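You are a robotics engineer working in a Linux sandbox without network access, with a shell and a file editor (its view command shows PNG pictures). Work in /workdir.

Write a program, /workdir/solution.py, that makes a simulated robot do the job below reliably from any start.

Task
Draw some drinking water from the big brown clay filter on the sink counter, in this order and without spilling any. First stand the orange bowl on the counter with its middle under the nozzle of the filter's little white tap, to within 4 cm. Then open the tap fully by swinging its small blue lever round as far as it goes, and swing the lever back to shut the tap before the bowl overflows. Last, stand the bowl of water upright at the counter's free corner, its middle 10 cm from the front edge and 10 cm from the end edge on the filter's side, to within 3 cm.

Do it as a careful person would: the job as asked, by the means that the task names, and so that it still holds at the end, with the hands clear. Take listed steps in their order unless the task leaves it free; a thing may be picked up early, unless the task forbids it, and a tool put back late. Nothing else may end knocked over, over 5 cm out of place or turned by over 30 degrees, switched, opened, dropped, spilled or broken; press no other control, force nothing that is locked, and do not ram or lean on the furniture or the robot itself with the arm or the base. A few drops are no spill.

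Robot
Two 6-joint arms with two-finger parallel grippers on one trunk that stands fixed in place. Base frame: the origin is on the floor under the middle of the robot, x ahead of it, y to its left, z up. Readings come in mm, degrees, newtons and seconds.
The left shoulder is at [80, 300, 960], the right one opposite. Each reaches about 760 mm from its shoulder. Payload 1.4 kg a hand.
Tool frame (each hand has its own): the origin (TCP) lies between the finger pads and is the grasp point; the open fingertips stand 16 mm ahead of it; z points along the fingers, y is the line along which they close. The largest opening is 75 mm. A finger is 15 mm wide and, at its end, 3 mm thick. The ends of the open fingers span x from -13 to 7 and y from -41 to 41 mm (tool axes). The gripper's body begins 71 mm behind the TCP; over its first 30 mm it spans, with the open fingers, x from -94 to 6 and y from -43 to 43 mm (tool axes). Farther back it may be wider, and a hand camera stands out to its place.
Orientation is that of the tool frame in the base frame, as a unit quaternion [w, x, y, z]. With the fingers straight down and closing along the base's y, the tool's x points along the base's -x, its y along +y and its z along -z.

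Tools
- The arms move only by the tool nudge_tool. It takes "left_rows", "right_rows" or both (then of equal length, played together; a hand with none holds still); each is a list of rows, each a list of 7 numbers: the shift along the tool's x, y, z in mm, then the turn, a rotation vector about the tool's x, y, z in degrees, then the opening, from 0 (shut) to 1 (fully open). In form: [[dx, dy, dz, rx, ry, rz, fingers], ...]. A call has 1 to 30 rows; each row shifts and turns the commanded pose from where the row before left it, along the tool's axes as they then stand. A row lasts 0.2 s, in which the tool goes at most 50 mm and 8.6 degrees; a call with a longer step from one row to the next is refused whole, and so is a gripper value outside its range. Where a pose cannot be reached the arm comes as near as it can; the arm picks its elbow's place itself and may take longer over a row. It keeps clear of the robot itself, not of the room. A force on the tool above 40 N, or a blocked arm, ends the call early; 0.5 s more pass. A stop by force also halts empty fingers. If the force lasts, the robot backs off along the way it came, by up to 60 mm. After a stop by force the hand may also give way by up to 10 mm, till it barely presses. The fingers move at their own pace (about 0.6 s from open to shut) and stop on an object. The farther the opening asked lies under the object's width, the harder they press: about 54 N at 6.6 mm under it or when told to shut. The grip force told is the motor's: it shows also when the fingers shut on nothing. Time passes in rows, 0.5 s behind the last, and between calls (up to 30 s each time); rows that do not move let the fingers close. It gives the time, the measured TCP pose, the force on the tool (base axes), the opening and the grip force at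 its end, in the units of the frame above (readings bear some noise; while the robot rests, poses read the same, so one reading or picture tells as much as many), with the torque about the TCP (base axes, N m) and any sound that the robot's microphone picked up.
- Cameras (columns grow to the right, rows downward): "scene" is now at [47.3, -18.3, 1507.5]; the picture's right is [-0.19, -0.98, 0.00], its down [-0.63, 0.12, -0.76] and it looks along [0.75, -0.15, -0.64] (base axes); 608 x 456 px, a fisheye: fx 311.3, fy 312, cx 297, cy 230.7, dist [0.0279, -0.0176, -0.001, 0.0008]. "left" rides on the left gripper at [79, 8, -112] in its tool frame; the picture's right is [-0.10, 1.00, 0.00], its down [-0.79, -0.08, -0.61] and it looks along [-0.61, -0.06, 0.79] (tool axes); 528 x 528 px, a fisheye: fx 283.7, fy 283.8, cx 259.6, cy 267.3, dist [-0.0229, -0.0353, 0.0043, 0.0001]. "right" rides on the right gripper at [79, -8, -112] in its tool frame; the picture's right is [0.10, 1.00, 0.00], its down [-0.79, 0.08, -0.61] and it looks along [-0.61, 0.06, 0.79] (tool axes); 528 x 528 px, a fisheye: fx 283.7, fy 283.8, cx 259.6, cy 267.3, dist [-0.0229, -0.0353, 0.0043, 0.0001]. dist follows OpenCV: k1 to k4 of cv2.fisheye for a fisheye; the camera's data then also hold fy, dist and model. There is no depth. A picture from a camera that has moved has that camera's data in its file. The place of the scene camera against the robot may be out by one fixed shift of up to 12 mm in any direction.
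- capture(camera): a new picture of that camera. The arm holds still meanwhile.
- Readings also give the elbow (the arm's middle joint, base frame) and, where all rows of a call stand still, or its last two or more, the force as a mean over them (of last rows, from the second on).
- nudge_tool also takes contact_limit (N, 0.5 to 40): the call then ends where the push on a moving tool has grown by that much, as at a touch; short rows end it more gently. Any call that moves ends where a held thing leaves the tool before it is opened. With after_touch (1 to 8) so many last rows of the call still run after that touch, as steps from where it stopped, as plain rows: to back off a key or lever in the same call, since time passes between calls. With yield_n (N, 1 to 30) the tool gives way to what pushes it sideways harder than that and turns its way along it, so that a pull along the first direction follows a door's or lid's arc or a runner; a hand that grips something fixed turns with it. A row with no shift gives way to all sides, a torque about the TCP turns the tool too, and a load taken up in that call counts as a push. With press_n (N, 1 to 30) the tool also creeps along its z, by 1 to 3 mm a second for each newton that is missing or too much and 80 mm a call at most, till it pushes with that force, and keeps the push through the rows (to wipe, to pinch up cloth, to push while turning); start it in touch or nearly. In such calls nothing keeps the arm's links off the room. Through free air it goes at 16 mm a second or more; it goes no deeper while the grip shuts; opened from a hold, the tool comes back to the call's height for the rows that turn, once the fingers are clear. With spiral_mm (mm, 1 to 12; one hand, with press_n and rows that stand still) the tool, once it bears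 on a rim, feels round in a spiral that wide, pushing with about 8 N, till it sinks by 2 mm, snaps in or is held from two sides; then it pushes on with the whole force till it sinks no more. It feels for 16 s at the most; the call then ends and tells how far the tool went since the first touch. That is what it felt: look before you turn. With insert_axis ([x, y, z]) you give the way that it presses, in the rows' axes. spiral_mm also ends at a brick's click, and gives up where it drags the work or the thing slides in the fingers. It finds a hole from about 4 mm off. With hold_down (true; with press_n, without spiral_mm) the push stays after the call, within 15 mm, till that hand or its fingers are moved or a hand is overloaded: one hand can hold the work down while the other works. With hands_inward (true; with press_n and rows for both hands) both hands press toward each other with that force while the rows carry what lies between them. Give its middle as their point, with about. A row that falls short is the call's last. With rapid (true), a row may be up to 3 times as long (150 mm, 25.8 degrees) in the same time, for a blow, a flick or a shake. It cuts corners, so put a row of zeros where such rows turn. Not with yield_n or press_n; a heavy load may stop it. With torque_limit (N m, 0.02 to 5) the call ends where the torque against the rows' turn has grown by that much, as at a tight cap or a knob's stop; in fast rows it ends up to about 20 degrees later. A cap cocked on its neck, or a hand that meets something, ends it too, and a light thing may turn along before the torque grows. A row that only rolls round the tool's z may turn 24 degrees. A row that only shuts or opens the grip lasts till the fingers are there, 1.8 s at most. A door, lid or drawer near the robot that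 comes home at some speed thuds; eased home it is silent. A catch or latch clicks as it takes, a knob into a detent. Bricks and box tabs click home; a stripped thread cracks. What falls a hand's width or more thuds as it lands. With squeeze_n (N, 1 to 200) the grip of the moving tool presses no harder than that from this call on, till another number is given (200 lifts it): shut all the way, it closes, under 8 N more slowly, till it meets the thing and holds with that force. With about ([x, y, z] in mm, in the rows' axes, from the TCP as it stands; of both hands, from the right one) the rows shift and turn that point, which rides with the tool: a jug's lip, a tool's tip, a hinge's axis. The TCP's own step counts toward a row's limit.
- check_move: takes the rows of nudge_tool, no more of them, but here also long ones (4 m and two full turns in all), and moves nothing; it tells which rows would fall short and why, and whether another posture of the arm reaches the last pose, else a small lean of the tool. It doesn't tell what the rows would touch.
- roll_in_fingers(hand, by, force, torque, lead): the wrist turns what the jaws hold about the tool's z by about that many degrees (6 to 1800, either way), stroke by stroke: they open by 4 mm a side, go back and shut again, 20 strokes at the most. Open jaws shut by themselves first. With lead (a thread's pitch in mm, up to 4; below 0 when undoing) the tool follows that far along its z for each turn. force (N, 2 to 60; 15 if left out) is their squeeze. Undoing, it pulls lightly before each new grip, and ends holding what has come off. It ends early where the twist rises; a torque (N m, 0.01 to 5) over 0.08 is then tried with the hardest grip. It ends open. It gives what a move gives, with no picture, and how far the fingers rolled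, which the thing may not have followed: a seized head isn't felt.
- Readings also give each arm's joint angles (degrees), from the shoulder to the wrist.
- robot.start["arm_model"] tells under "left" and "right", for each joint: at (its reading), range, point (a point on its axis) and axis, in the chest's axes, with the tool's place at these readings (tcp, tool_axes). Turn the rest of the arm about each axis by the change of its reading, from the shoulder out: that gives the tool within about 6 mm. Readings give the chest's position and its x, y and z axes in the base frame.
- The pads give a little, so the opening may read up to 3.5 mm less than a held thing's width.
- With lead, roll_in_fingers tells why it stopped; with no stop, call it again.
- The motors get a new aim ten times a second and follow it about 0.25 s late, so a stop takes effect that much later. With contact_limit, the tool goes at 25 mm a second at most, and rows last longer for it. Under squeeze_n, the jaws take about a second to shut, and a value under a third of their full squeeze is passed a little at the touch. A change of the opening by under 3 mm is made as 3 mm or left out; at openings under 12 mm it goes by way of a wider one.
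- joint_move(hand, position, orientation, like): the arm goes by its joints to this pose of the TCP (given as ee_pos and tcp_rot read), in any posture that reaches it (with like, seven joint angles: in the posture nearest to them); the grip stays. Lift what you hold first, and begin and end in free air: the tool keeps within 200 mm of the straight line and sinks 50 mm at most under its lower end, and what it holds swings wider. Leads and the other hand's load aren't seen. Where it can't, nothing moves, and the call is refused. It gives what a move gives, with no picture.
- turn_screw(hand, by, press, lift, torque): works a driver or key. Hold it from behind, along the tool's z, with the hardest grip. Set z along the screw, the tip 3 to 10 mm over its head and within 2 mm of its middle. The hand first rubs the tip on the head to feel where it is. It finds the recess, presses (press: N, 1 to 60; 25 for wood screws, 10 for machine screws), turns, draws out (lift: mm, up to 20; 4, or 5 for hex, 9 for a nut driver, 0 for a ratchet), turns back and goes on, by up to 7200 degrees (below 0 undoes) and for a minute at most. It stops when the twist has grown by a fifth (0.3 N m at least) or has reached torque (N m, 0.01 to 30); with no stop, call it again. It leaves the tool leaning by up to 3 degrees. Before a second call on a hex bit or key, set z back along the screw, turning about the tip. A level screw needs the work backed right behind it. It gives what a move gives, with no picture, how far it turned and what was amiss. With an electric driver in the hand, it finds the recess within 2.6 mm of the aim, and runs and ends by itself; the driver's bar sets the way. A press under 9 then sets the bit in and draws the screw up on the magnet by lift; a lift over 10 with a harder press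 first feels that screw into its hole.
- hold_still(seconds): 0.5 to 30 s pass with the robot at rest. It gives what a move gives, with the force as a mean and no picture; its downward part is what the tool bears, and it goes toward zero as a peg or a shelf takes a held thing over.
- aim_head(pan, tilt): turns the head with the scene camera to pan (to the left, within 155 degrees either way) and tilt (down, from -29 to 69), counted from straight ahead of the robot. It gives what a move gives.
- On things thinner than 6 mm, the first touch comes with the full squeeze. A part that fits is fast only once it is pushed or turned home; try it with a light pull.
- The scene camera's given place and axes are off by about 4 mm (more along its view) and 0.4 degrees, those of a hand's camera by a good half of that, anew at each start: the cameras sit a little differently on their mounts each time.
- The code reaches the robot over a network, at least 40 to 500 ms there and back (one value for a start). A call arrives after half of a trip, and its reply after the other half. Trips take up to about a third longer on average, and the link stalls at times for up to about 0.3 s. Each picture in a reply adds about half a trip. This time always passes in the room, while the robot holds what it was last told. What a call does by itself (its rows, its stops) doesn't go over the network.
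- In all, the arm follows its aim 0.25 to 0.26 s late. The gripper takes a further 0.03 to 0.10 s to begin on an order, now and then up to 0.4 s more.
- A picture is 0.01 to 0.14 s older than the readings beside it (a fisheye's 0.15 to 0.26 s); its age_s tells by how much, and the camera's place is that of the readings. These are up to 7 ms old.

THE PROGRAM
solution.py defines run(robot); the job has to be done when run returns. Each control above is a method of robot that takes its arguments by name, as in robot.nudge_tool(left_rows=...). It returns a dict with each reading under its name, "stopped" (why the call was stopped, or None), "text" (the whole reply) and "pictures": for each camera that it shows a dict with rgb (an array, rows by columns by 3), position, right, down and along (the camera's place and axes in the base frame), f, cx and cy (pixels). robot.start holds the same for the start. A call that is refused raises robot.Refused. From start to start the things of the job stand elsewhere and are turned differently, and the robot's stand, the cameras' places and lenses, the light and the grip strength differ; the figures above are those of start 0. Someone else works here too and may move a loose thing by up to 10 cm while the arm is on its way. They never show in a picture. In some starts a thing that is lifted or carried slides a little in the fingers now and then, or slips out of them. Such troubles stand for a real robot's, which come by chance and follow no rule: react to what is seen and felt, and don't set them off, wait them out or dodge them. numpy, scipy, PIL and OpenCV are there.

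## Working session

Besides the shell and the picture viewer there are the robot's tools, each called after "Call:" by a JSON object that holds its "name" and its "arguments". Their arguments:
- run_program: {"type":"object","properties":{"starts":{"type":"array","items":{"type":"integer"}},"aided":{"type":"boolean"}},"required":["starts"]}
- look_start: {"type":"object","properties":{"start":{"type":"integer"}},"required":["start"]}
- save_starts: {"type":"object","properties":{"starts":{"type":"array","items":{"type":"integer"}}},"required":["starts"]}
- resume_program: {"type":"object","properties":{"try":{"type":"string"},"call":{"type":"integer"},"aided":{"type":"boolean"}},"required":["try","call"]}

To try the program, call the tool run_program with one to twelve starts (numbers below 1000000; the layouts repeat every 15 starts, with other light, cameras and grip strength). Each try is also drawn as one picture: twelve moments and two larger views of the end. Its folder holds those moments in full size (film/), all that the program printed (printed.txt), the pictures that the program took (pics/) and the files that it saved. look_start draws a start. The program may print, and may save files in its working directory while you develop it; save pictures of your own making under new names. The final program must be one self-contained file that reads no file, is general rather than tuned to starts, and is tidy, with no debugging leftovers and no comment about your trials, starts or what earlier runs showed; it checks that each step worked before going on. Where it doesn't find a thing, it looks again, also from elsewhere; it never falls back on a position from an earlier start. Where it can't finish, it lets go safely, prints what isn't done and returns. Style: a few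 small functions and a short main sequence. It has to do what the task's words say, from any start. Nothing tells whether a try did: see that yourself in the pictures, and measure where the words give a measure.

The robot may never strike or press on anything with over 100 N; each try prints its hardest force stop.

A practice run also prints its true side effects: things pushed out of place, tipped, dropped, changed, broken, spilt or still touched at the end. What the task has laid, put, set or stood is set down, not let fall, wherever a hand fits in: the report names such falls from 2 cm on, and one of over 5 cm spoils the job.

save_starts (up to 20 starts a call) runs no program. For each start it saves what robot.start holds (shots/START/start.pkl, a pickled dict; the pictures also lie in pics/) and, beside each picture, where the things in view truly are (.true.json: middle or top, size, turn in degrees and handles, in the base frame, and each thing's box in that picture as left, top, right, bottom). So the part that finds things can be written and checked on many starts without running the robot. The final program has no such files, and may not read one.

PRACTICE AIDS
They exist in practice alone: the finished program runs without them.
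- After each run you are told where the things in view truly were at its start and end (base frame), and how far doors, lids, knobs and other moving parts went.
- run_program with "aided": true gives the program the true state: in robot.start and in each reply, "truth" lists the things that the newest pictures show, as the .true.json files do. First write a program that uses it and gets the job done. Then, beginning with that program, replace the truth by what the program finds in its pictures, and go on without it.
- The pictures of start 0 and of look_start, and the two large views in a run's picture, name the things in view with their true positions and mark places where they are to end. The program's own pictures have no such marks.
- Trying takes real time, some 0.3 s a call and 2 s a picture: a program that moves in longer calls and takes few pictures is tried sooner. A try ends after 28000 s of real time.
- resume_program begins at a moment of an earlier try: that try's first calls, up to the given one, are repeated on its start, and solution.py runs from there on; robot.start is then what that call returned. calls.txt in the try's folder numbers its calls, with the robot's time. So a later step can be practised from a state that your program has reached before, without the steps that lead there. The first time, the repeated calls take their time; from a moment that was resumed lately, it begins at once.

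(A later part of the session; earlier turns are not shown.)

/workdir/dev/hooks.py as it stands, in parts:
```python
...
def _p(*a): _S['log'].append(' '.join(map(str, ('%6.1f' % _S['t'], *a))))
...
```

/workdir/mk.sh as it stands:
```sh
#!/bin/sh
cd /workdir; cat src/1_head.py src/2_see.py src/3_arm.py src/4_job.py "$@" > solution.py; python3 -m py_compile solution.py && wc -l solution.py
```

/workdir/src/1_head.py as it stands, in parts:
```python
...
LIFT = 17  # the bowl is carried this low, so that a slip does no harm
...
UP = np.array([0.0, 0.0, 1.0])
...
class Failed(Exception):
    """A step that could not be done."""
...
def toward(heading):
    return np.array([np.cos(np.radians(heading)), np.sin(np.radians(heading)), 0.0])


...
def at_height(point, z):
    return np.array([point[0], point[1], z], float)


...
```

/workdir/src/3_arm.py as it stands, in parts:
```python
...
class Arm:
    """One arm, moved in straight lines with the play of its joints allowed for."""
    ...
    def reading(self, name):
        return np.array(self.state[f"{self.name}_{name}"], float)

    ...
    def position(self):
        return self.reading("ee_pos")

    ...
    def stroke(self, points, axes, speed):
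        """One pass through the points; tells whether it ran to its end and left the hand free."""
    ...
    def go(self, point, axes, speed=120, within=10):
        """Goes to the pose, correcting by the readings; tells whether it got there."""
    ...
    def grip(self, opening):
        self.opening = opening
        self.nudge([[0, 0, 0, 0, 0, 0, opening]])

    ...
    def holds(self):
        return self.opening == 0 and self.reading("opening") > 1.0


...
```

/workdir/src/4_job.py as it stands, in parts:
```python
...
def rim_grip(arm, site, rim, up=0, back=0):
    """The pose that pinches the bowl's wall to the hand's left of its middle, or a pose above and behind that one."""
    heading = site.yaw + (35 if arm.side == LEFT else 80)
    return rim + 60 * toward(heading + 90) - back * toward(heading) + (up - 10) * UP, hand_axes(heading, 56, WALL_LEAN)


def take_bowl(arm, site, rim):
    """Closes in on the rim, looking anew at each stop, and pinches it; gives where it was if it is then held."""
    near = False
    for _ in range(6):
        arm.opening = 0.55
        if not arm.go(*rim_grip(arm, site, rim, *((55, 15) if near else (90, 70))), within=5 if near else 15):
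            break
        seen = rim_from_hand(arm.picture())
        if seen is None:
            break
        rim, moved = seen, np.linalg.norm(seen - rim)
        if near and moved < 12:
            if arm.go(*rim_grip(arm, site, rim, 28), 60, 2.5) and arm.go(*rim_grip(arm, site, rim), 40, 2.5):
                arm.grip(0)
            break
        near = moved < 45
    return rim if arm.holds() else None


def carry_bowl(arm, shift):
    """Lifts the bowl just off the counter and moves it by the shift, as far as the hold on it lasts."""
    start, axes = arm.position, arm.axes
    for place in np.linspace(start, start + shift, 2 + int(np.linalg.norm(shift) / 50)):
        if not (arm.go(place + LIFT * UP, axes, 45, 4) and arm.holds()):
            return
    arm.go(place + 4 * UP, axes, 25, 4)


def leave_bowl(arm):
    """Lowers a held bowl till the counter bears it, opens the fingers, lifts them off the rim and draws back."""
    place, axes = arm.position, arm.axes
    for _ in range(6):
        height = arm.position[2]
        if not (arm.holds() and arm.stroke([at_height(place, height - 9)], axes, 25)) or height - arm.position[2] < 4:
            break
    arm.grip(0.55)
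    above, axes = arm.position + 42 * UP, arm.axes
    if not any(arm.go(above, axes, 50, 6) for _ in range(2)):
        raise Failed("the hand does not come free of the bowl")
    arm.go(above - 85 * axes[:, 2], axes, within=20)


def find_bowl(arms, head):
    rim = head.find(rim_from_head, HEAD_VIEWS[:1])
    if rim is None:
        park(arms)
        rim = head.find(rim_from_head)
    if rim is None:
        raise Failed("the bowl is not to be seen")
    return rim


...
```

```bash
cd /workdir && for s in 612344 101; do echo "== $s"; awk '/== shut_tap/{f=1} f' runs/023_start$s/log.txt | cut -c1-175 | head -48; done; grep -h "FAULT holds" -B4 runs/023_start{107,102,3170,908888}/log.txt | grep -E "grip 0 |holds"
```

```text
== 612344
  94.8 == shut_tap None
  94.8 RIM head [([657.0, 119.7], 0.62)]  true ([647.0, 121.0, 898.0], 0) snap 17
  97.6  stroke l [ 598.5  191.  1006. ] err [-0.2 -1.9 -0.8] rot 0.5 F [-10.4   0.3  -3.4] open 40.9 elbow 88  
  97.6 RIM hand [([647.1, 118.9, 942.4, -2.4, -3.2], 0.98), ([647.1, 118.9, 942.4, -2.4, -3.3], 0.98)]  true ([647.0, 121.0, 898.0], 0) snap 18
  99.2  stroke l [642.9 180.6 987.4] err [ 0.2  1.7 -0. ] rot 0.3 F [-10.4   1.9  -2.9] open 40.9 elbow 76  
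  99.2 RIM hand [([646.0, 116.7, 939.2, -2.1, -3.4], 0.98), ([646.1, 116.6, 939.2, -2.1, -3.4], 0.98)]  true ([647.0, 121.0, 898.0], 0) snap 19
 100.9  stroke l [656.5 175.8 957.2] err [-0.3  1.9 -2.3] rot 0.5 F [-5.7  1.3  0.1] open 40.9 elbow 75  
 101.8  stroke l [656.5 175.8 957.2] err [ 3.1 -0.4  3.8] rot 1.0 F [2.8 0.5 0.6] open 40.9 elbow 75  
 102.6  stroke l [656.5 175.8 957.2] err [-4.  -0.3 -7.1] rot 1.3 F [-4.   0.6 -1. ] open 40.9 elbow 76  
 103.7  stroke l [656.5 175.8 957.2] err [ 3.1 -0.6  6.3] rot 0.9 F [-3.5  0.2 -2. ] open 40.9 elbow 74  
 103.7  GO FAILED
 103.7 == take_bowl None
 103.7 grip 0.55 40.9 0.1
 106.2  stroke l [ 659.6  175.2 1005.8] err [-1.1  0.3  0.4] rot 0.3 F [-2.4  0.3 -3.7] open 40.9 elbow 67  
 107.7  stroke l [ 592.4  203.6 1049.4] err [-0.6 -1.1  0.3] rot 0.3 F [ 6.4 -1.3  2.6] open 40.9 elbow 82  
 107.7 == leave_bowl None
 107.7 RIM head [([654.4, 119.2], 1.0)]  true ([647.0, 121.0, 898.0], 0) snap 20
 109.1  stroke l [ 596.   190.5 1006. ] err [-0.4  1.3 -0.6] rot 0.2 F [-4.2  1.1  0.6] open 40.9 elbow 89  
 109.1 RIM hand [([646.5, 116.8, 941.6, -1.9, -3.5], 1.0), ([646.6, 116.5, 941.4, -1.9, -3.6], 0.98)]  true ([647.0, 121.0, 898.0], 0) snap 21
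 110.8  stroke l [642.2 178.5 986.6] err [ 0.8  0.6 -0.4] rot 0.2 F [-7.7  0.5 -2.2] open 40.9 elbow 76  
 110.8 RIM hand [([645.4, 116.5, 939.9, -2.1, -3.3], 0.98), ([645.5, 116.4, 939.9, -2.1, -3.4], 0.98)]  true ([647.0, 121.0, 898.0], 0) snap 22
 112.4  stroke l [655.9 175.6 957.9] err [-1.4 -0.5 -2.7] rot 0.7 F [-4.6  1.7  0. ] open 40.9 elbow 75  
 113.3  stroke l [655.9 175.6 957.9] err [ 0.2 -1.2 -0.6] rot 0.4 F [-2.2  0.5  0.3] open 40.9 elbow 75  
 114.8  stroke l [655.9 175.6 929.9] err [0.4 1.3 2.4] rot 0.2 F [0.9 0.2 2.2] open 40.9 elbow 79  
 115.6  stroke l [655.9 175.6 929.9] err [-0.2 -1.4 -0.8] rot 0.2 F [ 1.3 -0.6  2.1] open 40.9 elbow 79  
 115.6 grip 0 7.0 51.9
 115.6 == take_bowl [645.4 116.5 939.9]
 115.6 RIM head [([656.6, 117.9], 0.87)]  true ([649.0, 120.0, 898.0], 0) snap 23
 118.1  stroke l [655.9 173.8 946.3] err [ -6.1   2.3 -13.7] rot 2.3 F [-2.1 -0.5 -5.4] open 7.0 elbow 78  
 119.2  stroke l [655.9 173.8 946.3] err [-1.6  1.6 -5.2] rot 1.1 F [-0.9  0.1 -5.6] open 7.0 elbow 77  
 120.2  stroke l [655.9 173.8 946.3] err [1.2 1.2 1.2] rot 0.5 F [11.8 -2.  -2.6] open 7.0 elbow 77  
 121.9  stroke l [616.  179.8 946.3] err [ 0.1  0.2 -3. ] rot 0.3 F [ 7.2 -0.7 -0.8] open 7.0 elbow 92  
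 121.9 FAULT slip
 121.9 grip 0.16 12.1 0.5
 121.9 grip 0 2.0 52.4
 126.3  stroke l [576.1 185.8 946.3] err [ 2.4 -1.4  7.8] rot 1.2 F [ 4.4 -1.   0. ] open 2.0 elbow 104  
 127.2  stroke l [576.1 185.8 946.3] err [ 1.6 -1.3  4.2] rot 0.9 F [-6.4  0.6  0.7] open 2.0 elbow 104  
 128.0  stroke l [576.1 185.8 946.3] err [ 1.5 -1.8  4.3] rot 0.9 F [3.2 1.  2.6] open 2.0 elbow 104  
 128.9  stroke l [576.1 185.8 946.3] err [1.9 0.4 3.7] rot 0.9 F [-1.5 -1.5  4. ] open 2.0 elbow 104  
 128.9 FAULT holds True
 130.4  stroke l [576.1 185.8 933.3] err [ 6.1 -0.1 14.7] rot 2.3 F [-0.3 -0.1  5.7] open 2.0 elbow 105  
 132.2  stroke l [576.1 185.8 933.3] err [ -8.5   3.9 -14.1] rot 2.9 F [-2.3  0.2  2.1] open 0.0 elbow 106 STOPPED stopped in row 4 (left hand): the held thing left the tool; 
 132.2  GO FAILED
 132.2 grip 0.55 41.1 0.1
 135.1  stroke l [569.2 189.1 963.6] err [ 1.  -0.6  6.8] rot 1.1 F [ 0.4 -0.2 -3.1] open 41.1 elbow 101  
 136.0  stroke l [569.2 189.1 963.6] err [0.9 1.3 4.4] rot 0.5 F [-4.  -0.3  0.9] open 41.1 elbow 101  
 137.5  stroke l [ 504.6  217.5 1010.9] err [-1.   0.7 -1.4] rot 0.3 F [ 6.7 -0.8  0.5] open 41.1 elbow 110  
 137.5 == leave_bowl None
== 101
 100.4 == shut_tap None
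 100.4 RIM head [([700.4, 94.5], 0.63)]  true ([680.0, 90.0, 898.0], 0) snap 19
 104.9  stroke r [ 330 -345 1060] err [ 1.1 -0.4 -5.4] rot 0.2 F [0.4 1.5 0.1] open 74.6 elbow 122  
 108.7  stroke l [ 608.7  103.5 1006. ] err [-2.2 -0.7 -2.3] rot 1.0 F [-7.   5.6 -3.3] open 41.3 elbow 64  
 108.7 RIM hand [([682.1, 96.2, 906.5, -0.0, 3.2], 0.98), ([682.0, 96.1, 906.5, -0.0, 3.1], 0.98)]  true ([680.0, 90.0, 898.0], 0) snap 20
 110.1  stroke l [635.4 136.7 951.5] err [ 1.7 -1.7  1.3] rot 0.8 F [-1.1 -1.9  2.3] open 41.3 elbow 72  
 110.1 RIM hand [([686.6, 98.9, 909.3, -0.2, 2.9], 0.97), ([686.7, 98.7, 909.3, -0.2, 2.8], 1.0)]  true ([680.0, 90.0, 898.0], 0) snap 21
 111.4  stroke l [652.3 147.9 927.3] err [-0.2 -0.3 -1.7] rot 0.5 F [-6.5  2.2  0.1] open 41.3 elbow 71  
 112.8  stroke l [652.3 147.9 899.3] err [ 0.6 -0.6  0.8] rot 0.4 F [ 0.7 -1.1  2.5] open 41.3 elbow 75  
 112.8 grip 0 6.1 50.7
 112.8 == take_bowl [686.7  98.7 909.3]
 112.8 RIM head [([701.7, 92.6], 0.5)] NONE true ([677.0, 92.0, 900.0], 4) snap 22
 114.9  stroke l [654.7 146.  917.7] err [ -7.2   3.2 -14.1] rot 3.0 F [ 2.8 -1.9 -4.6] open 6.1 elbow 73  
 115.8  stroke l [654.7 146.  917.7] err [-3.8 -0.5 -6.8] rot 1.9 F [ 9.8 -4.4 -2.5] open 6.1 elbow 73  
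 116.6  stroke l [654.7 146.  917.7] err [-0.9  2.6 -3.3] rot 0.8 F [ 8.6 -4.3 -1.5] open 6.1 elbow 73  
 117.3  stroke l [654.7 146.  917.7] err [-1.3  0.1 -1.6] rot 0.3 F [ 2.6 -0.8 -2.2] open 6.1 elbow 74  
 118.9  stroke l [618.5 120.8 917.7] err [ 1.4 -0.4  1.2] rot 0.6 F [ 8.8 -3.2 -2.5] open 6.1 elbow 82  
 118.9 FAULT slip
 118.9 grip 0.16 12.2 0.3
 118.9 grip 0 2.6 50.9
 122.8  stroke l [582.2  95.6 917.7] err [ 5.8 -0.3  8. ] rot 1.8 F [ 0.7  0.8 -0.5] open 2.6 elbow 87  
 123.7  stroke l [582.2  95.6 917.7] err [ 3.3 -0.   6.7] rot 1.7 F [ 5.  -0.9  0.5] open 2.6 elbow 88  
 124.5  stroke l [582.2  95.6 917.7] err [2.6 0.2 5.6] rot 1.2 F [1.1 0.7 2.9] open 2.6 elbow 88  
 125.3  stroke l [582.2  95.6 917.7] err [2.4 0.2 5.2] rot 1.0 F [-1.1  1.3  2.7] open 2.6 elbow 88  
 125.3 FAULT holds True
 126.6  stroke l [582.2  95.6 904.7] err [ 5.   1.7 15.6] rot 2.3 F [-0.6  1.5  6.5] open 2.6 elbow 89  
 128.0  stroke l [582.2  95.6 904.7] err [3.3 1.7 8.8] rot 2.2 F [-0.7  2.6  6.7] open 2.2 elbow 90  
 128.9  stroke l [582.2  95.6 904.7] err [-12.7  -3.  -31.9] rot 5.7 F [-0.6  1.   2.5] open 0.0 elbow 90 STOPPED stopped in row 2 (left hand): the held thing left the tool; t
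 128.9  GO FAILED
 128.9 grip 0.55 41.3 0.0
 131.4  stroke l [577.3  86.8 922.5] err [-6.3  4.  -2.2] rot 2.0 F [-0.7  0.1 -2.5] open 41.6 elbow 85  
 132.2  stroke l [577.3  86.8 922.5] err [ 1.4 -0.6  4.1] rot 0.8 F [-4.2  3.7  0.4] open 41.6 elbow 85  
 133.5  stroke l [510.8  62.7 969.6] err [ 0.6  0.1 -4.3] rot 0.7 F [ 3.  -2.3 -0.3] open 41.6 elbow 89  
 133.5 == leave_bowl None
 133.5 RIM head [([3436.9, 421.4], 0.17), ([619.5, -47.2], 0.1)] NONE true ([644.0, -18.0, 898.0], 0) snap 23
 137.2  stroke l [ 330  345 1060] err [-1.6 -0.7  1.9] rot 0.8 F [ 0.4 -1.7 -3.3] open 41.6 elbow 121  
 137.2 RIM head [([664.1, -17.4], 0.93)]  true ([644.0, -18.0, 898.0], 0) snap 24
 141.8  stroke r [ 592.9  -76.  1006. ] err [ 2.3 -2.1 -3.5] rot 1.1 F [-9.2 -2.  -3.9] open 41.6 elbow 63  
 141.8 RIM hand [([638.1, -13.4, 922.8, 2.1, 2.5], 0.95), ([638.1, -13.4, 922.7, 2.1, 2.3], 0.9)]  true ([644.0, -18.0, 898.0], 0) snap 25
 143.4  stroke r [576.4 -17.7 967.8] err [-0.3  0.7 -2.2] rot 0.6 F [-2.4 -0.6  0. ] open 41.6 elbow 74  
 143.4 RIM hand [([640.1, -14.8, 920.4, 2.1, 2.3], 0.97), ([640.2, -14.8, 920.3, 2.0, 2.2], 0.98)]  true ([644.0, -18.0, 898.0], 0) snap 26
 144.8  stroke r [581.1  -4.4 938.3] err [-1.3 -1.1  0.3] rot 0.5 F [-5.8 -3.5  0.2] open 41.6 elbow 74  
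 146.1  stroke r [581.1  -4.4 910.3] err [ 0.4 -0.   1.7] rot 0.1 F [0.9 0.  2.7] open 41.6 elbow 78  
 146.1 grip 0 3.2 51.0
 146.1 == take_bowl [640.2 -14.8 920.3]
 146.1 RIM head [([663.7, -13.1], 0.78)]  true ([638.0, -14.0, 900.0], 4) snap 27
 148.2  stroke r [581.6  -4.3 928.7] err [ -4.6  -1.6 -13. ] rot 2.2 F [-3.8 -1.9 -4.3] open 3.2 elbow 76  
 149.2  stroke r [581.6  -4.3 928.7] err [1.3 1.  2.3] rot 0.3 F [-0.2 -0.7 -3.6] open 3.2 elbow 75  
  29.2 grip 0 1.7 50.5
  33.3 FAULT holds True
 105.6 grip 0 2.1 51.1
 110.4 FAULT holds True
  28.2 grip 0 0.0 45.9
  32.2 FAULT holds False
 110.0 grip 0 0.0 45.0
 114.5 FAULT holds False
  27.6 grip 0 2.7 60.0
  31.5 FAULT holds True
 101.3 grip 0 2.4 59.6
 106.1 FAULT holds True
  33.4 grip 0 1.3 57.1
  37.6 FAULT holds True
 120.2 grip 0 0.0 43.4
 125.8 FAULT holds False
```

View /workdir/runs/023_start612344/film.png

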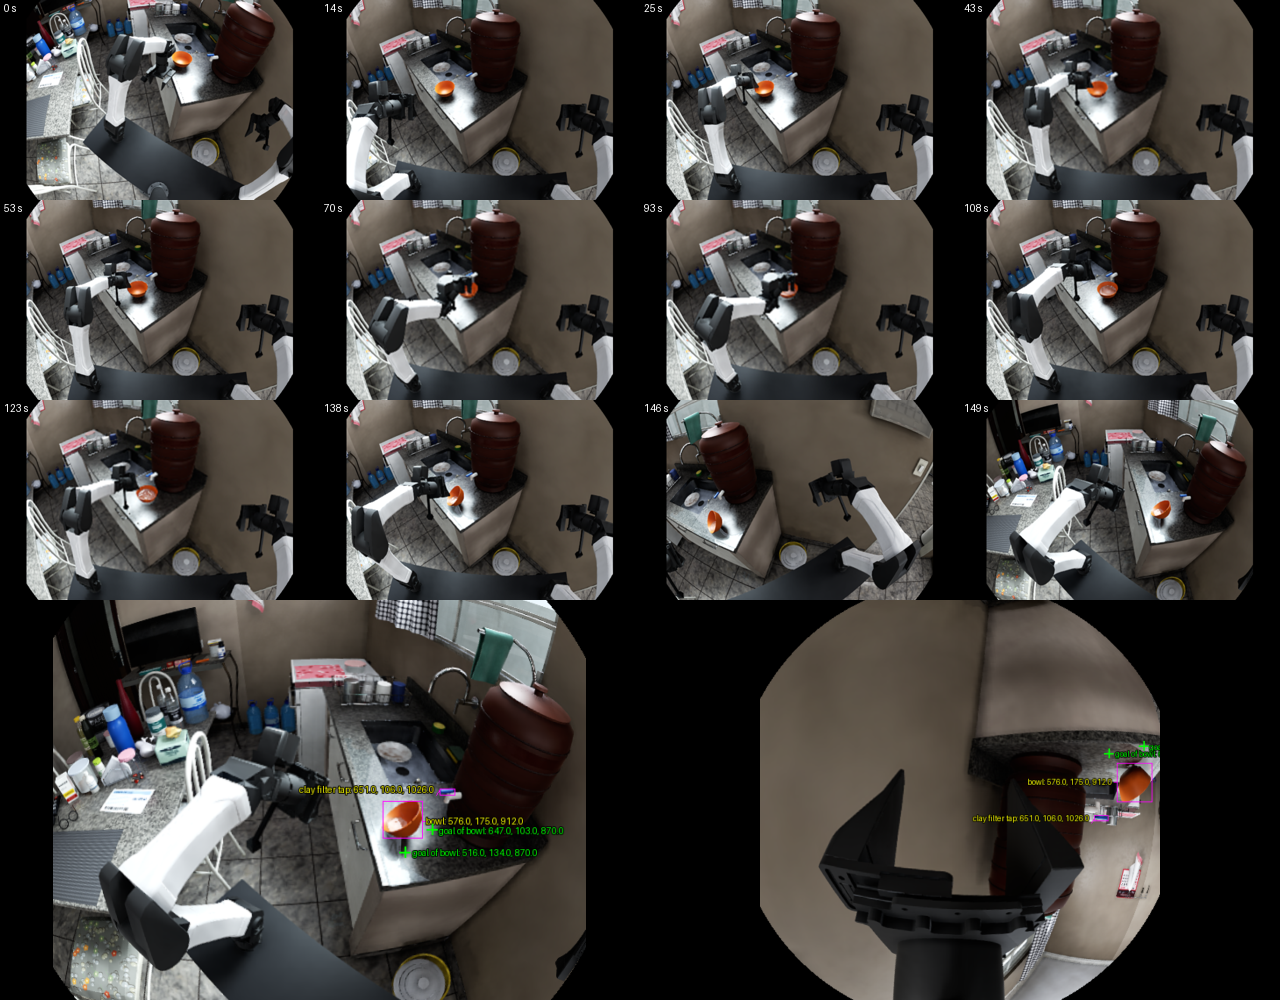

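```bash
cd /workdir && cat > /tmp/s.py <<'E'
import glob,re,numpy as np
np.set_printoptions(precision=1,suppress=True,linewidth=190)
P=lambda t:np.array(t.split(),float)
down=[];mid=[];n=[]
for d in sorted(glob.glob('runs/01[45]*')+glob.glob('runs/023*')):
    L=open(d+'/log.txt').read().split('\n'); groups=[]; phase=''
    for l in L:
        m=re.search(r'stroke . \[(.*?)\] err \[(.*?)\]',l)
        if '== take_bowl [' in l: phase='carry'; k=len(groups)
        if '== carry_bowl' in l and '023' not in d: down.append(groups[-1][2][0][2]); mid+=[g[2][0] for g in groups[k+1:-1]]
        if '== carry_bowl' in l or 'FAULT holds' in l: phase='leave'
        if '== leave_bowl' in l: phase=''
        if m:
            if groups and groups[-1][0]==m[1]: groups[-1][2].append(P(m[2]))
            else: groups.append([m[1],phase,[P(m[2])]])
    n+=[len(g[2]) for g in groups]
    for g in groups:
        if len(g[2])>=3 and g[1]!='carry': print(d[5:],g[1],*g[2])
print(np.bincount(n)); print('down',np.sort(down)); mid=np.array(mid); print('mid',np.percentile(mid,[0,5,50,95,100],axis=0).T)
E
python3 /tmp/s.py
```

```text
014_start106  [ 1.   2.9 -1.2] [-1.1 -0.2 -2.4] [1.8 0.9 3.2] [-0.5 -1.2  0.4]
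014_start107  [ 1.3 -1.3  3.1] [-1.3 -0.2 -2.6] [1.7 0.8 1.1]
014_start111  [2.3 0.9 1.6] [-1.4 -0.1 -2.2] [ 1.1 -0.2  0.5]
015_start3170  [-0.4 -0.1 -4.6] [ 0.3 -0.1  6.3] [-0.3  0.2 -1.4]
015_start3170  [ 1.6 -0.4  3.2] [ 1.3 -1.   2. ] [-0.3  0.6 -1.7]
015_start45028  [ 0.9 -1.3  4.4] [ 0.   0.2 -3.6] [-1.8  1.3 -2.2] [ 0.7 -0.8  1.7]
015_start612344  [-1.1 -1.4 -2.1] [ 0.9  1.1 -2.7] [-0.2 -0.2  2.7] [ 1.  -1.6  3.7]
023_start101 leave [ 3.8 -1.7 10.5] [ 4.4 -1.   9.3] [ 4.2 -1.7  9.1] [ 4.6 -0.4  9.1]
023_start101 leave [ 5.   1.7 15.6] [3.3 1.7 8.8] [-12.7  -3.  -31.9]
023_start107 leave [ 4.5 -1.6 11.5] [ 4.2 -2.3 10.8] [ 4.4 -1.2  9.7] [ 4.5 -1.6  8.8]
023_start107 leave [ 4.9 -2.9 13.3] [ 5.4 -2.7 12. ] [ 5.9 -1.8 10.3] [ 5.8 -1.9  9.8]
023_start3170 leave [ 4.3 -2.2 10.8] [ 5.3 -0.3 10.3] [ 5.4 -2.2  9.5] [ 5.4 -1.6  8.6]
023_start3170 leave [ 3.5 -0.2  4.1] [ 2.3 -1.7  3.9] [ 3.2 -0.9  3.7] [ 2.9 -1.   3.6]
023_start612344 leave [ 3.6 -0.5 10.8] [ 4.5 -1.4  9.4] [ 4.7 -1.   8.9] [ 4.4 -1.3  8.1]
023_start612344  [-0.3  1.9 -2.3] [ 3.1 -0.4  3.8] [-4.  -0.3 -7.1] [ 3.1 -0.6  6.3]
023_start908888 leave [ 6.5 -2.7 10.1] [5.8 0.1 7.9] [ 4.8 -1.5  6.7] [4.2 1.8 5.3]
[   0 1075  103   40   16]
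down [-1.6 -1.3 -1.2 -1.2 -1.2 -1.1 -1.1 -1.  -0.7 -0.6 -0.6 -0.6 -0.5 -0.5 -0.2 -0.1  0.   0.   0.   0.3  0.3  0.3  0.4  0.4  0.5  0.5  0.5  0.6  0.6  0.8  0.9  1.1  1.2  1.2  1.2  1.4  1.5
  1.6  1.6  1.7  1.8  2.   2.2  2.3  2.3  2.9]
mid [[-3.  -1.6  0.1  1.5  2.6]
 [-1.7 -1.   0.1  1.9  2.7]
 [-4.9 -3.  -0.7  1.8  3.4]]
```

```bash
cd /workdir && python3 - <<'E'
s=open('src/4_job.py').read()
a=s.index('def carry_bowl'); b=s.index('def find_bowl')
s=s[:a]+'''def carry_bowl(arm, shift):
    """Lifts the bowl just off the counter and moves it by the shift, unless it slips; never presses down on it."""
    start, axes = arm.position + LIFT * UP, arm.axes
    arm.go(start, axes, 45, 4)
    width = arm.reading("opening")
    for place in [*np.linspace(start, start + shift, 2 + int(np.linalg.norm(shift) / 50))[1:], start + shift]:
        firm = arm.holds() and arm.reading("opening") > width - 2.5
        if not (firm and arm.stroke([at_height(place, max(place[2], arm.position[2]))], axes, 45)):
            return


def leave_bowl(arm):
    """Lowers a held bowl till the counter bears it, opens the fingers, lifts them off the rim and draws back."""
    place, axes, step = arm.position, arm.axes, 5
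    for height in place[2] - np.arange(step, 60, step):
        lowered = arm.holds() and arm.stroke([at_height(place, arm.position[2] - step)], axes, 25)
        if not lowered or arm.position[2] - height > 6:
            break
    arm.grip(0.55)
    above, axes = arm.position + 42 * UP, arm.axes
    if not any(arm.go(above, axes, 50, 6) for _ in range(2)):
        raise Failed("the hand does not come free of the bowl")
    arm.go(above - 85 * axes[:, 2], axes, within=20)


'''+s[b:]
s=s.replace("rim_grip(arm, site, rim, 28), 60, 2.5)","rim_grip(arm, site, rim, 28), 60, 4)")
open('src/4_job.py','w').write(s)
s=open('src/3_arm.py').read()
s=s.replace('self.reading("opening") > 1.0','self.reading("opening") > 0.5')
open('src/3_arm.py','w').write(s)
E
cat > dev/faults.py <<'E'

# ======== FAULTS
_F = dict(find=0, carry=0, n=None)
_find_bowl, _carry, _run2, _st = find_bowl, carry_bowl, run, Arm.stroke
def find_bowl(arms, head):
    rim = _find_bowl(arms, head); _F['find'] += 1
    if _F['find'] == 1:
        a = _F['rng'].uniform(45, 290); rim = rim + 95 * toward(a); _p('FAULT moved', a)
    return rim
def carry_bowl(arm, shift):
    _F['carry'] += 1
    _F['n'] = int(_F['rng'].integers(2, 6)) if _F['carry'] in (1, 3, 4) else None
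    _carry(arm, shift); _F['n'] = None
def _slipping(arm, points, axes, speed):
    if _F['n'] is not None:
        _F['n'] -= 1
        if _F['n'] == 0:
            _p('FAULT slip'); arm.grip(0.16); arm.grip(0)
    return _st(arm, points, axes, speed)
Arm.stroke = _slipping
def run(robot):
    _F['rng'] = np.random.default_rng(int(abs(robot.start['left_ee_pos'][0] * 10 + robot.start['right_ee_pos'][1] * 70)))
    _run2(robot)
E
./mk.sh dev/hooks.py dev/faults.py
```

```text
719 solution.py
```

Call:
{"name": "run_program", "arguments": {"starts": [612344,101,102,108,111,3170,204,908888], "aided": true}}

```text
start 612344: the program ran to its end; ended at 108 s after 79 calls; force stops 0; side effects: none; picture: runs/024_start612344/film.png
truly, at the start (base frame, mm): bowl middle [646.0, 267.0, 898.0], turned -78.0 degrees; sink counter near end top [608.0, 184.0, 870.0], turned -45.0 degrees; clay filter tap middle [651.0, 106.0, 1026.0], turned to 0.0 degrees (shut 0.0, open 80.0)
truly, at the end (base frame, mm): bowl middle [518.0, 138.0, 898.0], turned -82.0 degrees; sink counter near end top [608.0, 184.0, 870.0], turned -45.0 degrees; clay filter tap middle [651.0, 106.0, 1026.0], turned to -0.0 degrees (shut 0.0, open 80.0)
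truly, parts that move: clay filter tap turns from 0 (shut) to 80 (open) degrees: 0 at the start, 0 to 80 on the way, -0 at the end

start 101: the program ran to its end; ended at 153 s after 119 calls; force stops 0; side effects: none; picture: runs/024_start101/film.png
truly, at the start (base frame, mm): bowl middle [564.0, 171.0, 898.0], turned 14.0 degrees; sink counter near end top [600.0, 110.0, 870.0], turned 0.0 degrees; clay filter tap middle [685.0, 85.0, 1026.0], turned to 0.0 degrees (shut 0.0, open 80.0); used coffee cup middle [752.0, 388.0, 760.0], turned 70.0 degrees
truly, at the end (base frame, mm): bowl middle [563.0, 1.0, 898.0], turned 26.0 degrees; sink counter near end top [600.0, 110.0, 870.0], turned 0.0 degrees; clay filter tap middle [685.0, 85.0, 1026.0], turned to -0.0 degrees (shut 0.0, open 80.0)
truly, parts that move: clay filter tap turns from 0 (shut) to 80 (open) degrees: 0 at the start, 0 to 80 on the way, -0 at the end; sink window lever turns from 0 (shut) to 60 (open) degrees: -0 at the start, -0 to -0 on the way, -0 at the end

start 102: the program ran to its end; ended at 102 s after 79 calls; force stops 0; side effects: none; picture: runs/024_start102/film.png
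truly, at the start (base frame, mm): bowl middle [614.0, -2.0, 898.0], turned 125.0 degrees; sink counter near end top [573.0, -64.0, 870.0], turned -45.0 degrees; clay filter tap middle [615.0, -141.0, 1026.0], turned to 0.0 degrees (shut 0.0, open 80.0); clay water filter middle [732.0, -258.0, 995.0], turned -135.0 degrees
truly, at the end (base frame, mm): bowl middle [473.0, -100.0, 898.0], turned 128.0 degrees; sink counter near end top [573.0, -64.0, 870.0], turned -45.0 degrees; clay filter tap middle [615.0, -141.0, 1026.0], turned to -0.0 degrees (shut 0.0, open 80.0); clay filter top chamber middle [750.0, -276.0, 1220.0], turned -135.0 degrees; clay water filter middle [732.0, -258.0, 995.0], turned -135.0 degrees
truly, parts that move: clay filter tap turns from 0 (shut) to 80 (open) degrees: 0 at the start, 0 to 80 on the way, -0 at the end; sink window lever turns from 0 (shut) to 60 (open) degrees: -0 at the start, -0 to -0 on the way, -0 at the end

start 108: the program ran to its end; ended at 121 s after 74 calls; force stops 0; side effects: none; picture: runs/024_start108/film.png
truly, at the start (base frame, mm): bowl middle [571.0, 291.0, 898.0], turned 76.0 degrees; sink counter near end top [573.0, 219.0, 870.0], turned -45.0 degrees; clay filter tap middle [615.0, 141.0, 1026.0], turned to 0.0 degrees (shut 0.0, open 80.0)
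truly, at the end (base frame, mm): bowl middle [476.0, 173.0, 898.0], turned 76.0 degrees; sink counter near end top [573.0, 219.0, 870.0], turned -45.0 degrees; clay filter tap middle [615.0, 141.0, 1026.0], turned to -0.0 degrees (shut 0.0, open 80.0)
truly, parts that move: clay filter tap turns from 0 (shut) to 80 (open) degrees: 0 at the start, 0 to 80 on the way, -0 at the end

start 111: the program ran to its end; ended at 150 s after 132 calls; force stops 0; side effects: none; picture: runs/024_start111/film.png
truly, at the start (base frame, mm): bowl middle [624.0, 204.0, 898.0], turned 165.0 degrees; sink counter near end top [643.0, 148.0, 870.0], turned -45.0 degrees; clay filter tap middle [686.0, 71.0, 1026.0], turned to 0.0 degrees (shut 0.0, open 80.0)
truly, at the end (base frame, mm): bowl middle [546.0, 103.0, 898.0], turned 148.0 degrees; sink counter near end top [643.0, 148.0, 870.0], turned -45.0 degrees; clay filter tap middle [686.0, 71.0, 1026.0], turned to -0.0 degrees (shut 0.0, open 80.0)
truly, parts that move: clay filter tap turns from 0 (shut) to 80 (open) degrees: 0 at the start, 0 to 80 on the way, -0 at the end

start 3170: the program ran to its end; ended at 115 s after 94 calls; force stops 0; side effects: none; picture: runs/024_start3170/film.png
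truly, at the start (base frame, mm): bowl middle [506.0, 168.0, 898.0], turned -129.0 degrees; sink counter near end top [502.0, 78.0, 870.0], turned -45.0 degrees; clay filter tap middle [544.0, 0.0, 1026.0], turned to 0.0 degrees (shut 0.0, open 80.0); clay water filter middle [661.0, -116.0, 995.0], turned -135.0 degrees; clay filter top chamber middle [679.0, -134.0, 1220.0], turned -135.0 degrees
truly, at the end (base frame, mm): bowl middle [400.0, 30.0, 898.0], turned -150.0 degrees; sink counter near end top [502.0, 78.0, 870.0], turned -45.0 degrees; clay filter tap middle [544.0, 0.0, 1026.0], turned to -0.0 degrees (shut 0.0, open 80.0); clay water filter middle [661.0, -116.0, 995.0], turned -135.0 degrees; clay filter top chamber middle [679.0, -134.0, 1220.0], turned -135.0 degrees
truly, parts that move: clay filter tap turns from 0 (shut) to 80 (open) degrees: 0 at the start, 0 to 67.1 on the way, -0 at the end; sink window lever turns from 0 (shut) to 60 (open) degrees: -0 at the start, -0 to -0 on the way, -0 at the end

start 204: the program ran to its end; ended at 200 s after 141 calls; force stops 0; side effects: spilled 54 ml or g; spilled 54 ml, and the words allow no drop; clay filter was pushed out of place; something was spilt; picture: runs/024_start204/film.png
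truly, at the start (base frame, mm): bowl middle [607.0, 52.0, 898.0], turned -162.0 degrees; sink counter near end top [573.0, -64.0, 870.0], turned -45.0 degrees; clay filter tap middle [615.0, -141.0, 1026.0], turned to 0.0 degrees (shut 0.0, open 80.0); clay water filter middle [732.0, -258.0, 995.0], turned -135.0 degrees
truly, at the end (base frame, mm): bowl middle [749.0, -59.0, 898.0], turned -128.0 degrees; sink counter near end top [573.0, -64.0, 870.0], turned -45.0 degrees; clay filter tap middle [739.0, -47.0, 1026.0], turned to 23.5 degrees (shut 0.0, open 80.0)
truly, parts that move: clay filter tap turns from 0 (shut) to 80 (open) degrees: 0 at the start, 0 to 80 on the way, 23.5 at the end; sink window lever turns from 0 (shut) to 60 (open) degrees: -0 at the start, -0 to -0 on the way, -0 at the end; kitchen tap turns from 0 (shut) to 90 (open) degrees: 0 at the start, 0 to 0 on the way, 0 at the end
Not done: stand the bowl at the corner (the hand does not come free of the bowl).

start 908888: the program ran to its end; ended at 161 s after 110 calls; force stops 0; side effects: none; picture: runs/024_start908888/film.png
truly, at the start (base frame, mm): bowl middle [459.0, 192.0, 898.0], turned 3.0 degrees; sink counter near end top [502.0, 148.0, 870.0], turned -45.0 degrees; clay filter tap middle [544.0, 71.0, 1026.0], turned to 0.0 degrees (shut 0.0, open 80.0); clay water filter middle [661.0, -46.0, 995.0], turned -135.0 degrees
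truly, at the end (base frame, mm): bowl middle [402.0, 102.0, 898.0], turned -3.0 degrees; sink counter near end top [502.0, 148.0, 870.0], turned -45.0 degrees; clay filter tap middle [544.0, 71.0, 1026.0], turned to -0.0 degrees (shut 0.0, open 80.0)
truly, parts that move: clay filter tap turns from 0 (shut) to 80 (open) degrees: 0 at the start, 0 to 80 on the way, -0 at the end
```

```bash
cd /workdir && awk '/== shut_tap/{f=1} f' runs/024_start204/log.txt | cut -c1-185 | head -75; echo; awk '/== place_bowl/{f=1} /== shut_tap/{exit} f' runs/024_start3170/log.txt | cut -c1-200
```

```text
  84.5 == shut_tap None
  84.5 RIM head [([1485.7, 1040.9], 0.82)] NONE true ([617.0, -137.0, 898.0], 0) snap 13
  88.0  stroke r [ 330 -345 1060] err [-0.5 -1.3 -3.7] rot 0.3 F [-2.4  2.8 -4.8] open 75.0 elbow 122  
  88.0 RIM head [([628.5, -133.7], 1.0)]  true ([617.0, -137.0, 898.0], 0) snap 14
  91.8  stroke r [ 536.7 -125.4 1006. ] err [0.9 0.1 3.4] rot 0.5 F [-0.9  0.2  0.6] open 41.0 elbow 103  
  91.8 RIM hand [([620.0, -139.8, 927.4, -3.0, -1.4], 0.92), ([619.6, -140.0, 927.4, -3.1, -1.5], 0.92)]  true ([617.0, -137.0, 898.0], 0) snap 15
  93.5  stroke r [572.9 -99.6 972.4] err [-0.3  0.9 -3.6] rot 0.6 F [-5.7 -3.4 -0.6] open 41.0 elbow 96  
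  93.5 RIM hand [([618.8, -137.7, 929.1, -3.0, -1.4], 0.98), ([618.7, -137.8, 929.1, -3.0, -1.4], 0.98)]  true ([617.0, -137.0, 898.0], 0) snap 16
  95.2  stroke r [584.  -88.8 947.1] err [0.  0.4 0.7] rot 0.3 F [-8.  -3.8  0.2] open 41.0 elbow 95  
  96.7  stroke r [584.  -88.8 919.1] err [0.1 1.1 0.4] rot 0.1 F [ 0.  -0.1  2.9] open 41.0 elbow 98  
  96.7 grip 0 4.8 52.6
  96.7 == take_bowl [ 618.8 -137.7  929.1]
  96.7 RIM head [([1486.6, 1038.4], 0.85), ([2583.0, -1242.5], 0.18), ([202.9, -208.7], 0.62)]  true ([617.0, -139.0, 899.0], 1) snap 17
  99.5  stroke r [584.6 -88.  937. ] err [ -4.2  -2.7 -13.9] rot 2.3 F [ 0.3 -0.1 -4.4] open 4.8 elbow 97  
 100.6  stroke r [584.6 -88.  937. ] err [-3.5 -1.2 -8.1] rot 1.6 F [ 3.7  1.  -3.7] open 4.8 elbow 97  
 101.5  stroke r [584.6 -88.  937. ] err [-1.   1.6  1.6] rot 0.5 F [-0.3 -0.2 -3.2] open 4.8 elbow 97  
 103.3  stroke r [625.2 -73.3 938.6] err [-5.   1.9 -2.6] rot 0.9 F [-7.  -2.6 -2.8] open 4.8 elbow 82  
 105.3  stroke r [665.8 -58.5 937. ] err [-1.7  3.1 -2.9] rot 1.4 F [-10.6  -4.1  -2.9] open 4.8 elbow 62  
 107.0  stroke r [706.4 -43.8 937. ] err [0.1 3.  4.6] rot 0.4 F [-12.1  -4.4  -4.3] open 4.8 elbow 29  
 108.0  stroke r [747.1 -29.  941.6] err [-34.9  -9.9   5.3] rot 1.2 F [-7.5 -2.3 -1.8] open 4.8 elbow 18  ['right hand out of reach, approached as far as the arm can: row 1 (row 1: the
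 108.9  stroke r [787.7 -14.3 946.9] err [-75.4 -24.7  -0.5] rot 1.2 F [-5.1 -0.1 -1.8] open 4.8 elbow 18  ['right hand out of reach, approached as far as the arm can: row 1 (row 1: the
 109.8  stroke r [828.3   0.5 946.4] err [-116.   -39.5    0. ] rot 1.2 F [-3.2  0.3 -1.9] open 4.8 elbow 18  ['right hand out of reach, approached as far as the arm can: row 1 (row 1: 
 110.8  stroke r [868.9  15.2 946.4] err [-156.4  -54.3    0.2] rot 1.3 F [-3.1  0.3 -1.5] open 4.8 elbow 18  ['right hand out of reach, approached as far as the arm can: row 1 (row 1: 
 111.7  stroke r [868.9  15.2 946.6] err [-154.2  -54.7    1.9] rot 1.9 F [-4.6  0.6 -1.6] open 4.8 elbow 17  ['right hand out of reach, approached as far as the arm can: row 1 (row 1: 
 111.7 == carry_bowl None
 112.9  stroke r [714.7 -39.5 943.5] err [ 1.7 -2.1 -1.7] rot 0.5 F [ 1.3  1.4 -0.7] open 4.8 elbow 15  
 114.0  stroke r [714.7 -39.5 936.8] err [  2.   -6.2 -11.3] rot 1.5 F [ 1.5  0.2 -2.3] open 4.8 elbow 25  
 115.1  stroke r [714.7 -39.5 920.5] err [ 3.  -3.3  4.7] rot 1.1 F [-9.  -4.6 -2.8] open 4.6 elbow 32  
 116.2  stroke r [714.7 -39.5 920.2] err [ 1.6 -1.8  4.6] rot 0.6 F [-4.5 -2.4 -2.1] open 4.6 elbow 33  
 117.3  stroke r [714.7 -39.5 919.8] err [ 2.3 -0.4  5.1] rot 1.0 F [ 6.3  2.8 -0.4] open 4.6 elbow 33  
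 118.5  stroke r [714.7 -39.5 919.9] err [0.  0.9 4.5] rot 0.4 F [ 1.8 -0.1 -1.4] open 4.6 elbow 33  
 119.6  stroke r [714.7 -39.5 919.4] err [ 0.5 -0.2  4.5] rot 0.4 F [-2.6 -0.5  0.2] open 4.6 elbow 33  
 119.6 grip 0.55 41.7 0.0
 122.2  stroke r [716.8 -38.5 968.3] err [ 1.1  0.6 20.8] rot 3.5 F [-2.7 -1.3 -0.9] open 41.7 elbow 16  ['right hand out of reach, approached as far as the arm can: row 4 (row 4: the a
 123.5  stroke r [716.8 -38.5 968.3] err [ -3.7   0.7 -29.4] rot 1.9 F [ 5.7  1.  -1.3] open 41.7 elbow 19  ['right hand out of reach, approached as far as the arm can: row 3 (row 3: th
 124.7  stroke r [716.8 -38.5 968.3] err [-2.7 -1.8 -2.3] rot 0.3 F [ 0.7  0.2 -1.4] open 41.7 elbow 19  ['right hand out of reach, approached as far as the arm can: row 2 (row 2: the a
 126.2  stroke r [ 648.1  -67.4 1009.2] err [-3.1  1.  -1. ] rot 1.0 F [9.9 4.4 1.9] open 41.7 elbow 64  
 126.2 == leave_bowl None
 126.2 RIM head [([1485.7, 1040.2], 0.87)] NONE true ([743.0, -97.0, 898.0], 0) snap 18
 130.9  stroke r [ 330 -345 1060] err [-1.7  1.5 -4.1] rot 0.7 F [2.8 1.3 0.8] open 41.7 elbow 123  
 130.9 RIM head [([1487.0, 1036.9], 0.8), ([755.2, -91.5], 0.87)]  true ([743.0, -97.0, 898.0], 0) snap 19
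 135.7  stroke r [ 663.4  -83.2 1006. ] err [-18.6 -23.8   6.4] rot 6.9 F [-15.2  -5.8   2.2] open 41.7 elbow 53  
 136.8  stroke r [ 663.4  -83.2 1006. ] err [ 7.4 -2.4  4.5] rot 1.2 F [-14.6  -6.3   0.5] open 41.7 elbow 52  
 136.8 RIM hand [([753.1, -69.8, 923.9, -2.6, -2.2], 0.87), ([754.0, -69.0, 923.0, -2.3, -2.2], 0.8)]  true ([748.0, -75.0, 898.0], 0) snap 20
 138.8  stroke r [706.  -29.7 968.9] err [-3.1 13.9 15. ] rot 5.7 F [-0.8 -0.2  2.6] open 41.7 elbow 18  ['right hand out of reach, approached as far as the arm can: row 4 (row 4: the a
 139.7  stroke r [706.  -29.7 968.9] err [-3.  14.2 -7.2] rot 4.6 F [-4.9 -2.1  0.3] open 41.7 elbow 19  ['right hand out of reach, approached as far as the arm can: row 1 (row 1: the a
 140.6  stroke r [706.  -29.7 968.9] err [-2.5 10.9 19. ] rot 5.6 F [-3.4 -2.1  2. ] open 41.7 elbow 16  ['right hand out of reach, approached as far as the arm can: row 1 (row 1: the a
 141.5  stroke r [706.  -29.7 968.9] err [-5.   6.1 -6.9] rot 2.3 F [0.2 0.  0.2] open 41.7 elbow 16  ['right hand out of reach, approached as far as the arm can: row 1 (row 1: the arm 
 141.5  GO FAILED
 141.5 == take_bowl None
 141.5 grip 0.55 41.7 0.1
 143.5  stroke r [ 700.8  -23.6 1003.4] err [ -1.3  -1.7 -23.3] rot 1.2 F [-2.8 -1.8 -0.5] open 41.7 elbow 17  ['right hand out of reach, approached as far as the arm can: row 2 (row 2:
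 144.5  stroke r [ 700.8  -23.6 1003.4] err [-1.9 -1.7 -9. ] rot 2.4 F [-4.  -1.   0.4] open 41.7 elbow 16  ['right hand out of reach, approached as far as the arm can: row 1 (row 1: th
 145.4  stroke r [ 700.8  -23.6 1003.4] err [-1.6 -1.6 -6.3] rot 2.7 F [-1.6 -0.3  1.8] open 41.7 elbow 16  ['right hand out of reach, approached as far as the arm can: row 1 (row 1: th
 146.4  stroke r [ 700.8  -23.6 1003.4] err [-1.6 -1.6 -6.3] rot 2.7 F [-1.2 -0.4  0.3] open 41.7 elbow 16  ['right hand out of reach, approached as far as the arm can: row 1 (row 1: th
 147.9  stroke r [ 634.2  -54.2 1046.6] err [ -1.   -0.9 -16.1] rot 2.2 F [11.   4.4  3. ] open 41.7 elbow 55  
 147.9 == leave_bowl None
 147.9 RIM head [([1493.2, 1031.5], 0.7), ([759.6, -53.3], 0.45)] NONE true ([749.0, -59.0, 898.0], 0) snap 21
 152.7  stroke r [ 330 -345 1060] err [-0.7  2.7 -2. ] rot 0.4 F [ 3.  -1.3  3.1] open 41.7 elbow 121  
 152.7 RIM head [([760.6, -52.4], 0.87)]  true ([749.0, -59.0, 898.0], 0) snap 22
 157.7  stroke r [ 668.7  -44.2 1006. ] err [ 0.3 -1.8  5.3] rot 0.3 F [-12.2  -5.   -4. ] open 41.7 elbow 39  
 157.7 RIM hand [([751.9, -57.7, 927.2, -3.1, -2.0], 0.85), ([752.0, -58.2, 927.0, -2.8, -2.2], 0.83)]  true ([749.0, -59.0, 898.0], 0) snap 23
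 159.2  stroke r [704.9 -17.5 972.2] err [-13.1 -12.6  27.4] rot 2.1 F [-2.7 -1.8  2.1] open 41.7 elbow 16  ['right hand out of reach, approached as far as the arm can: row 2 (row 2: th
 160.1  stroke r [704.9 -17.5 972.2] err [-15.  -11.4  12.6] rot 0.3 F [-0.5 -1.   1.5] open 41.7 elbow 16  ['right hand out of reach, approached as far as the arm can: row 1 (row 1: th
 161.1  stroke r [704.9 -17.5 972.2] err [-14.8 -11.9   3.2] rot 0.6 F [ 2.6  0.6 -2.6] open 41.7 elbow 15  ['right hand out of reach, approached as far as the arm can: row 1 (row 1: th
 162.1  stroke r [704.9 -17.5 972.2] err [-15.6 -11.3  -2.5] rot 1.2 F [ 2.  -0.1 -0.6] open 41.7 elbow 16  ['right hand out of reach, approached as far as the arm can: row 1 (row 1: th
 162.1  GO FAILED
 162.1 == take_bowl None
 162.1 grip 0.55 41.7 0.0
 164.0  stroke r [ 689.3  -28.7 1011.7] err [ -1.5  -1.5 -33.3] rot 0.4 F [ 1.1  0.4 -3.3] open 41.7 elbow 16  ['right hand out of reach, approached as far as the arm can: row 1 (row 1:
 165.1  stroke r [ 689.3  -28.7 1011.7] err [ -1.8  -1.  -27.4] rot 0.8 F [ 4.4  1.3 -3.2] open 41.7 elbow 16  ['right hand out of reach, approached as far as the arm can: row 1 (row 1:
 166.1  stroke r [ 689.3  -28.7 1011.7] err [ -1.8  -1.1 -25.7] rot 1.1 F [-0.4  0.3 -1.4] open 41.7 elbow 16  ['right hand out of reach, approached as far as the arm can: row 1 (row 1:
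 167.0  stroke r [ 689.3  -28.7 1011.7] err [ -3.   -1.2 -23.4] rot 1.0 F [ 1.5 -0.2 -1.8] open 41.7 elbow 16  ['right hand out of reach, approached as far as the arm can: row 1 (row 1:
 167.0  GO FAILED
 167.9  stroke r [ 689.3  -28.7 1011.7] err [ -4.4  -1.9 -18.1] rot 1.1 F [ 1.8  1.1 -1.4] open 41.7 elbow 16  ['right hand out of reach, approached as far as the arm can: row 1 (row 1:

  55.8 == place_bowl None
  58.4  stroke l [ 459.4   36.9 1054. ] err [-1.3 -0.3 -4. ] rot 1.1 F [0.3 1.1 2.4] open 75.1 elbow 131  
  58.4 TAP [560.1  -3.5 999.1   3.7  -0.1   1.5   0. ] [(0.0, 0.67)] true 0.0 snap 12
  58.4 RIM hand [([548.8, 19.1, 900.1, 4.0, 1.1], 0.55), ([545.5, 21.4, 900.7, 3.2, 0.8], 0.52)] NONE true ([544.0, 6.0, 898.0], 0) snap 12
  60.2  stroke l [488.4  22.7 996.1] err [ 0.2 -0.9  0.9] rot 0.5 F [-2.6  1.6  1.4] open 75.1 elbow 129  
  60.2 TAP [ 568.4   -8.7 1000.4    3.6    0.5    1.6    0. ] [(0.0, 0.76)] true 0.0 snap 13
  60.2 RIM hand [([547.6, 16.1, 902.1, 3.7, 1.9], 0.98), ([541.8, 17.2, 902.7, 3.8, 2.0], 0.95)]  true ([544.0, 6.0, 898.0], 0) snap 13
  61.8  stroke l [532.5   7.9 997.4] err [-0.5 -0.6  1.2] rot 0.6 F [-4.3  3.2  0. ] open 75.1 elbow 119  
  61.8 TAP [ 568.3   -8.4 1001.9    3.8    2.7    0.8   -0. ] [(-0.0, 0.67)] true 0.0 snap 14
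  61.8 RIM hand [([551.2, 15.7, 903.8, 3.7, 2.1], 1.0), ([550.9, 15.8, 903.8, 3.7, 2.1], 1.0)]  true ([544.0, 6.0, 898.0], 0) snap 14
  63.0  stroke l [532.4   8.3 998.9] err [ 0.5  0.  -1.2] rot 0.3 F [-0.1 -1.  -3.3] open 75.1 elbow 118  
  68.4  stroke l [505.5   0.5 998.9] err [-0.7  1.7  1.7] rot 0.6 F [ 3.9 -3.4 -1.3] open 75.1 elbow 123  
  68.4 TAP [ 567.9   -7.9 1001.9    3.8    2.7    0.8   69.9] [(26.0, 0.21), (41.0, 0.26), (69.9, 0.6)] true 67.1 snap 15
  68.4 == open_tap None
  76.3  stroke l [544.3 -10.8 998.9] err [-0.1 -1.2  0.5] rot 0.4 F [-4.4  3.2  1.1] open 75.1 elbow 112  
  81.3  stroke l [505.    1.1 998.9] err [ 1.   1.3 -1.2] rot 0.6 F [-4.2  5.4  1.1] open 75.1 elbow 123  
  81.3 TAP [ 566.9  -10.4 1000.4    3.8    2.7    0.8    0.7] [(0.7, 0.65), (46.7, 0.38), (81.1, 0.41)] true -0.0 snap 16
  82.9  stroke l [444.3  18.8 997.7] err [1.2 0.4 2.4] rot 0.4 F [ 5.6 -3.5 -1.7] open 75.1 elbow 137  
```

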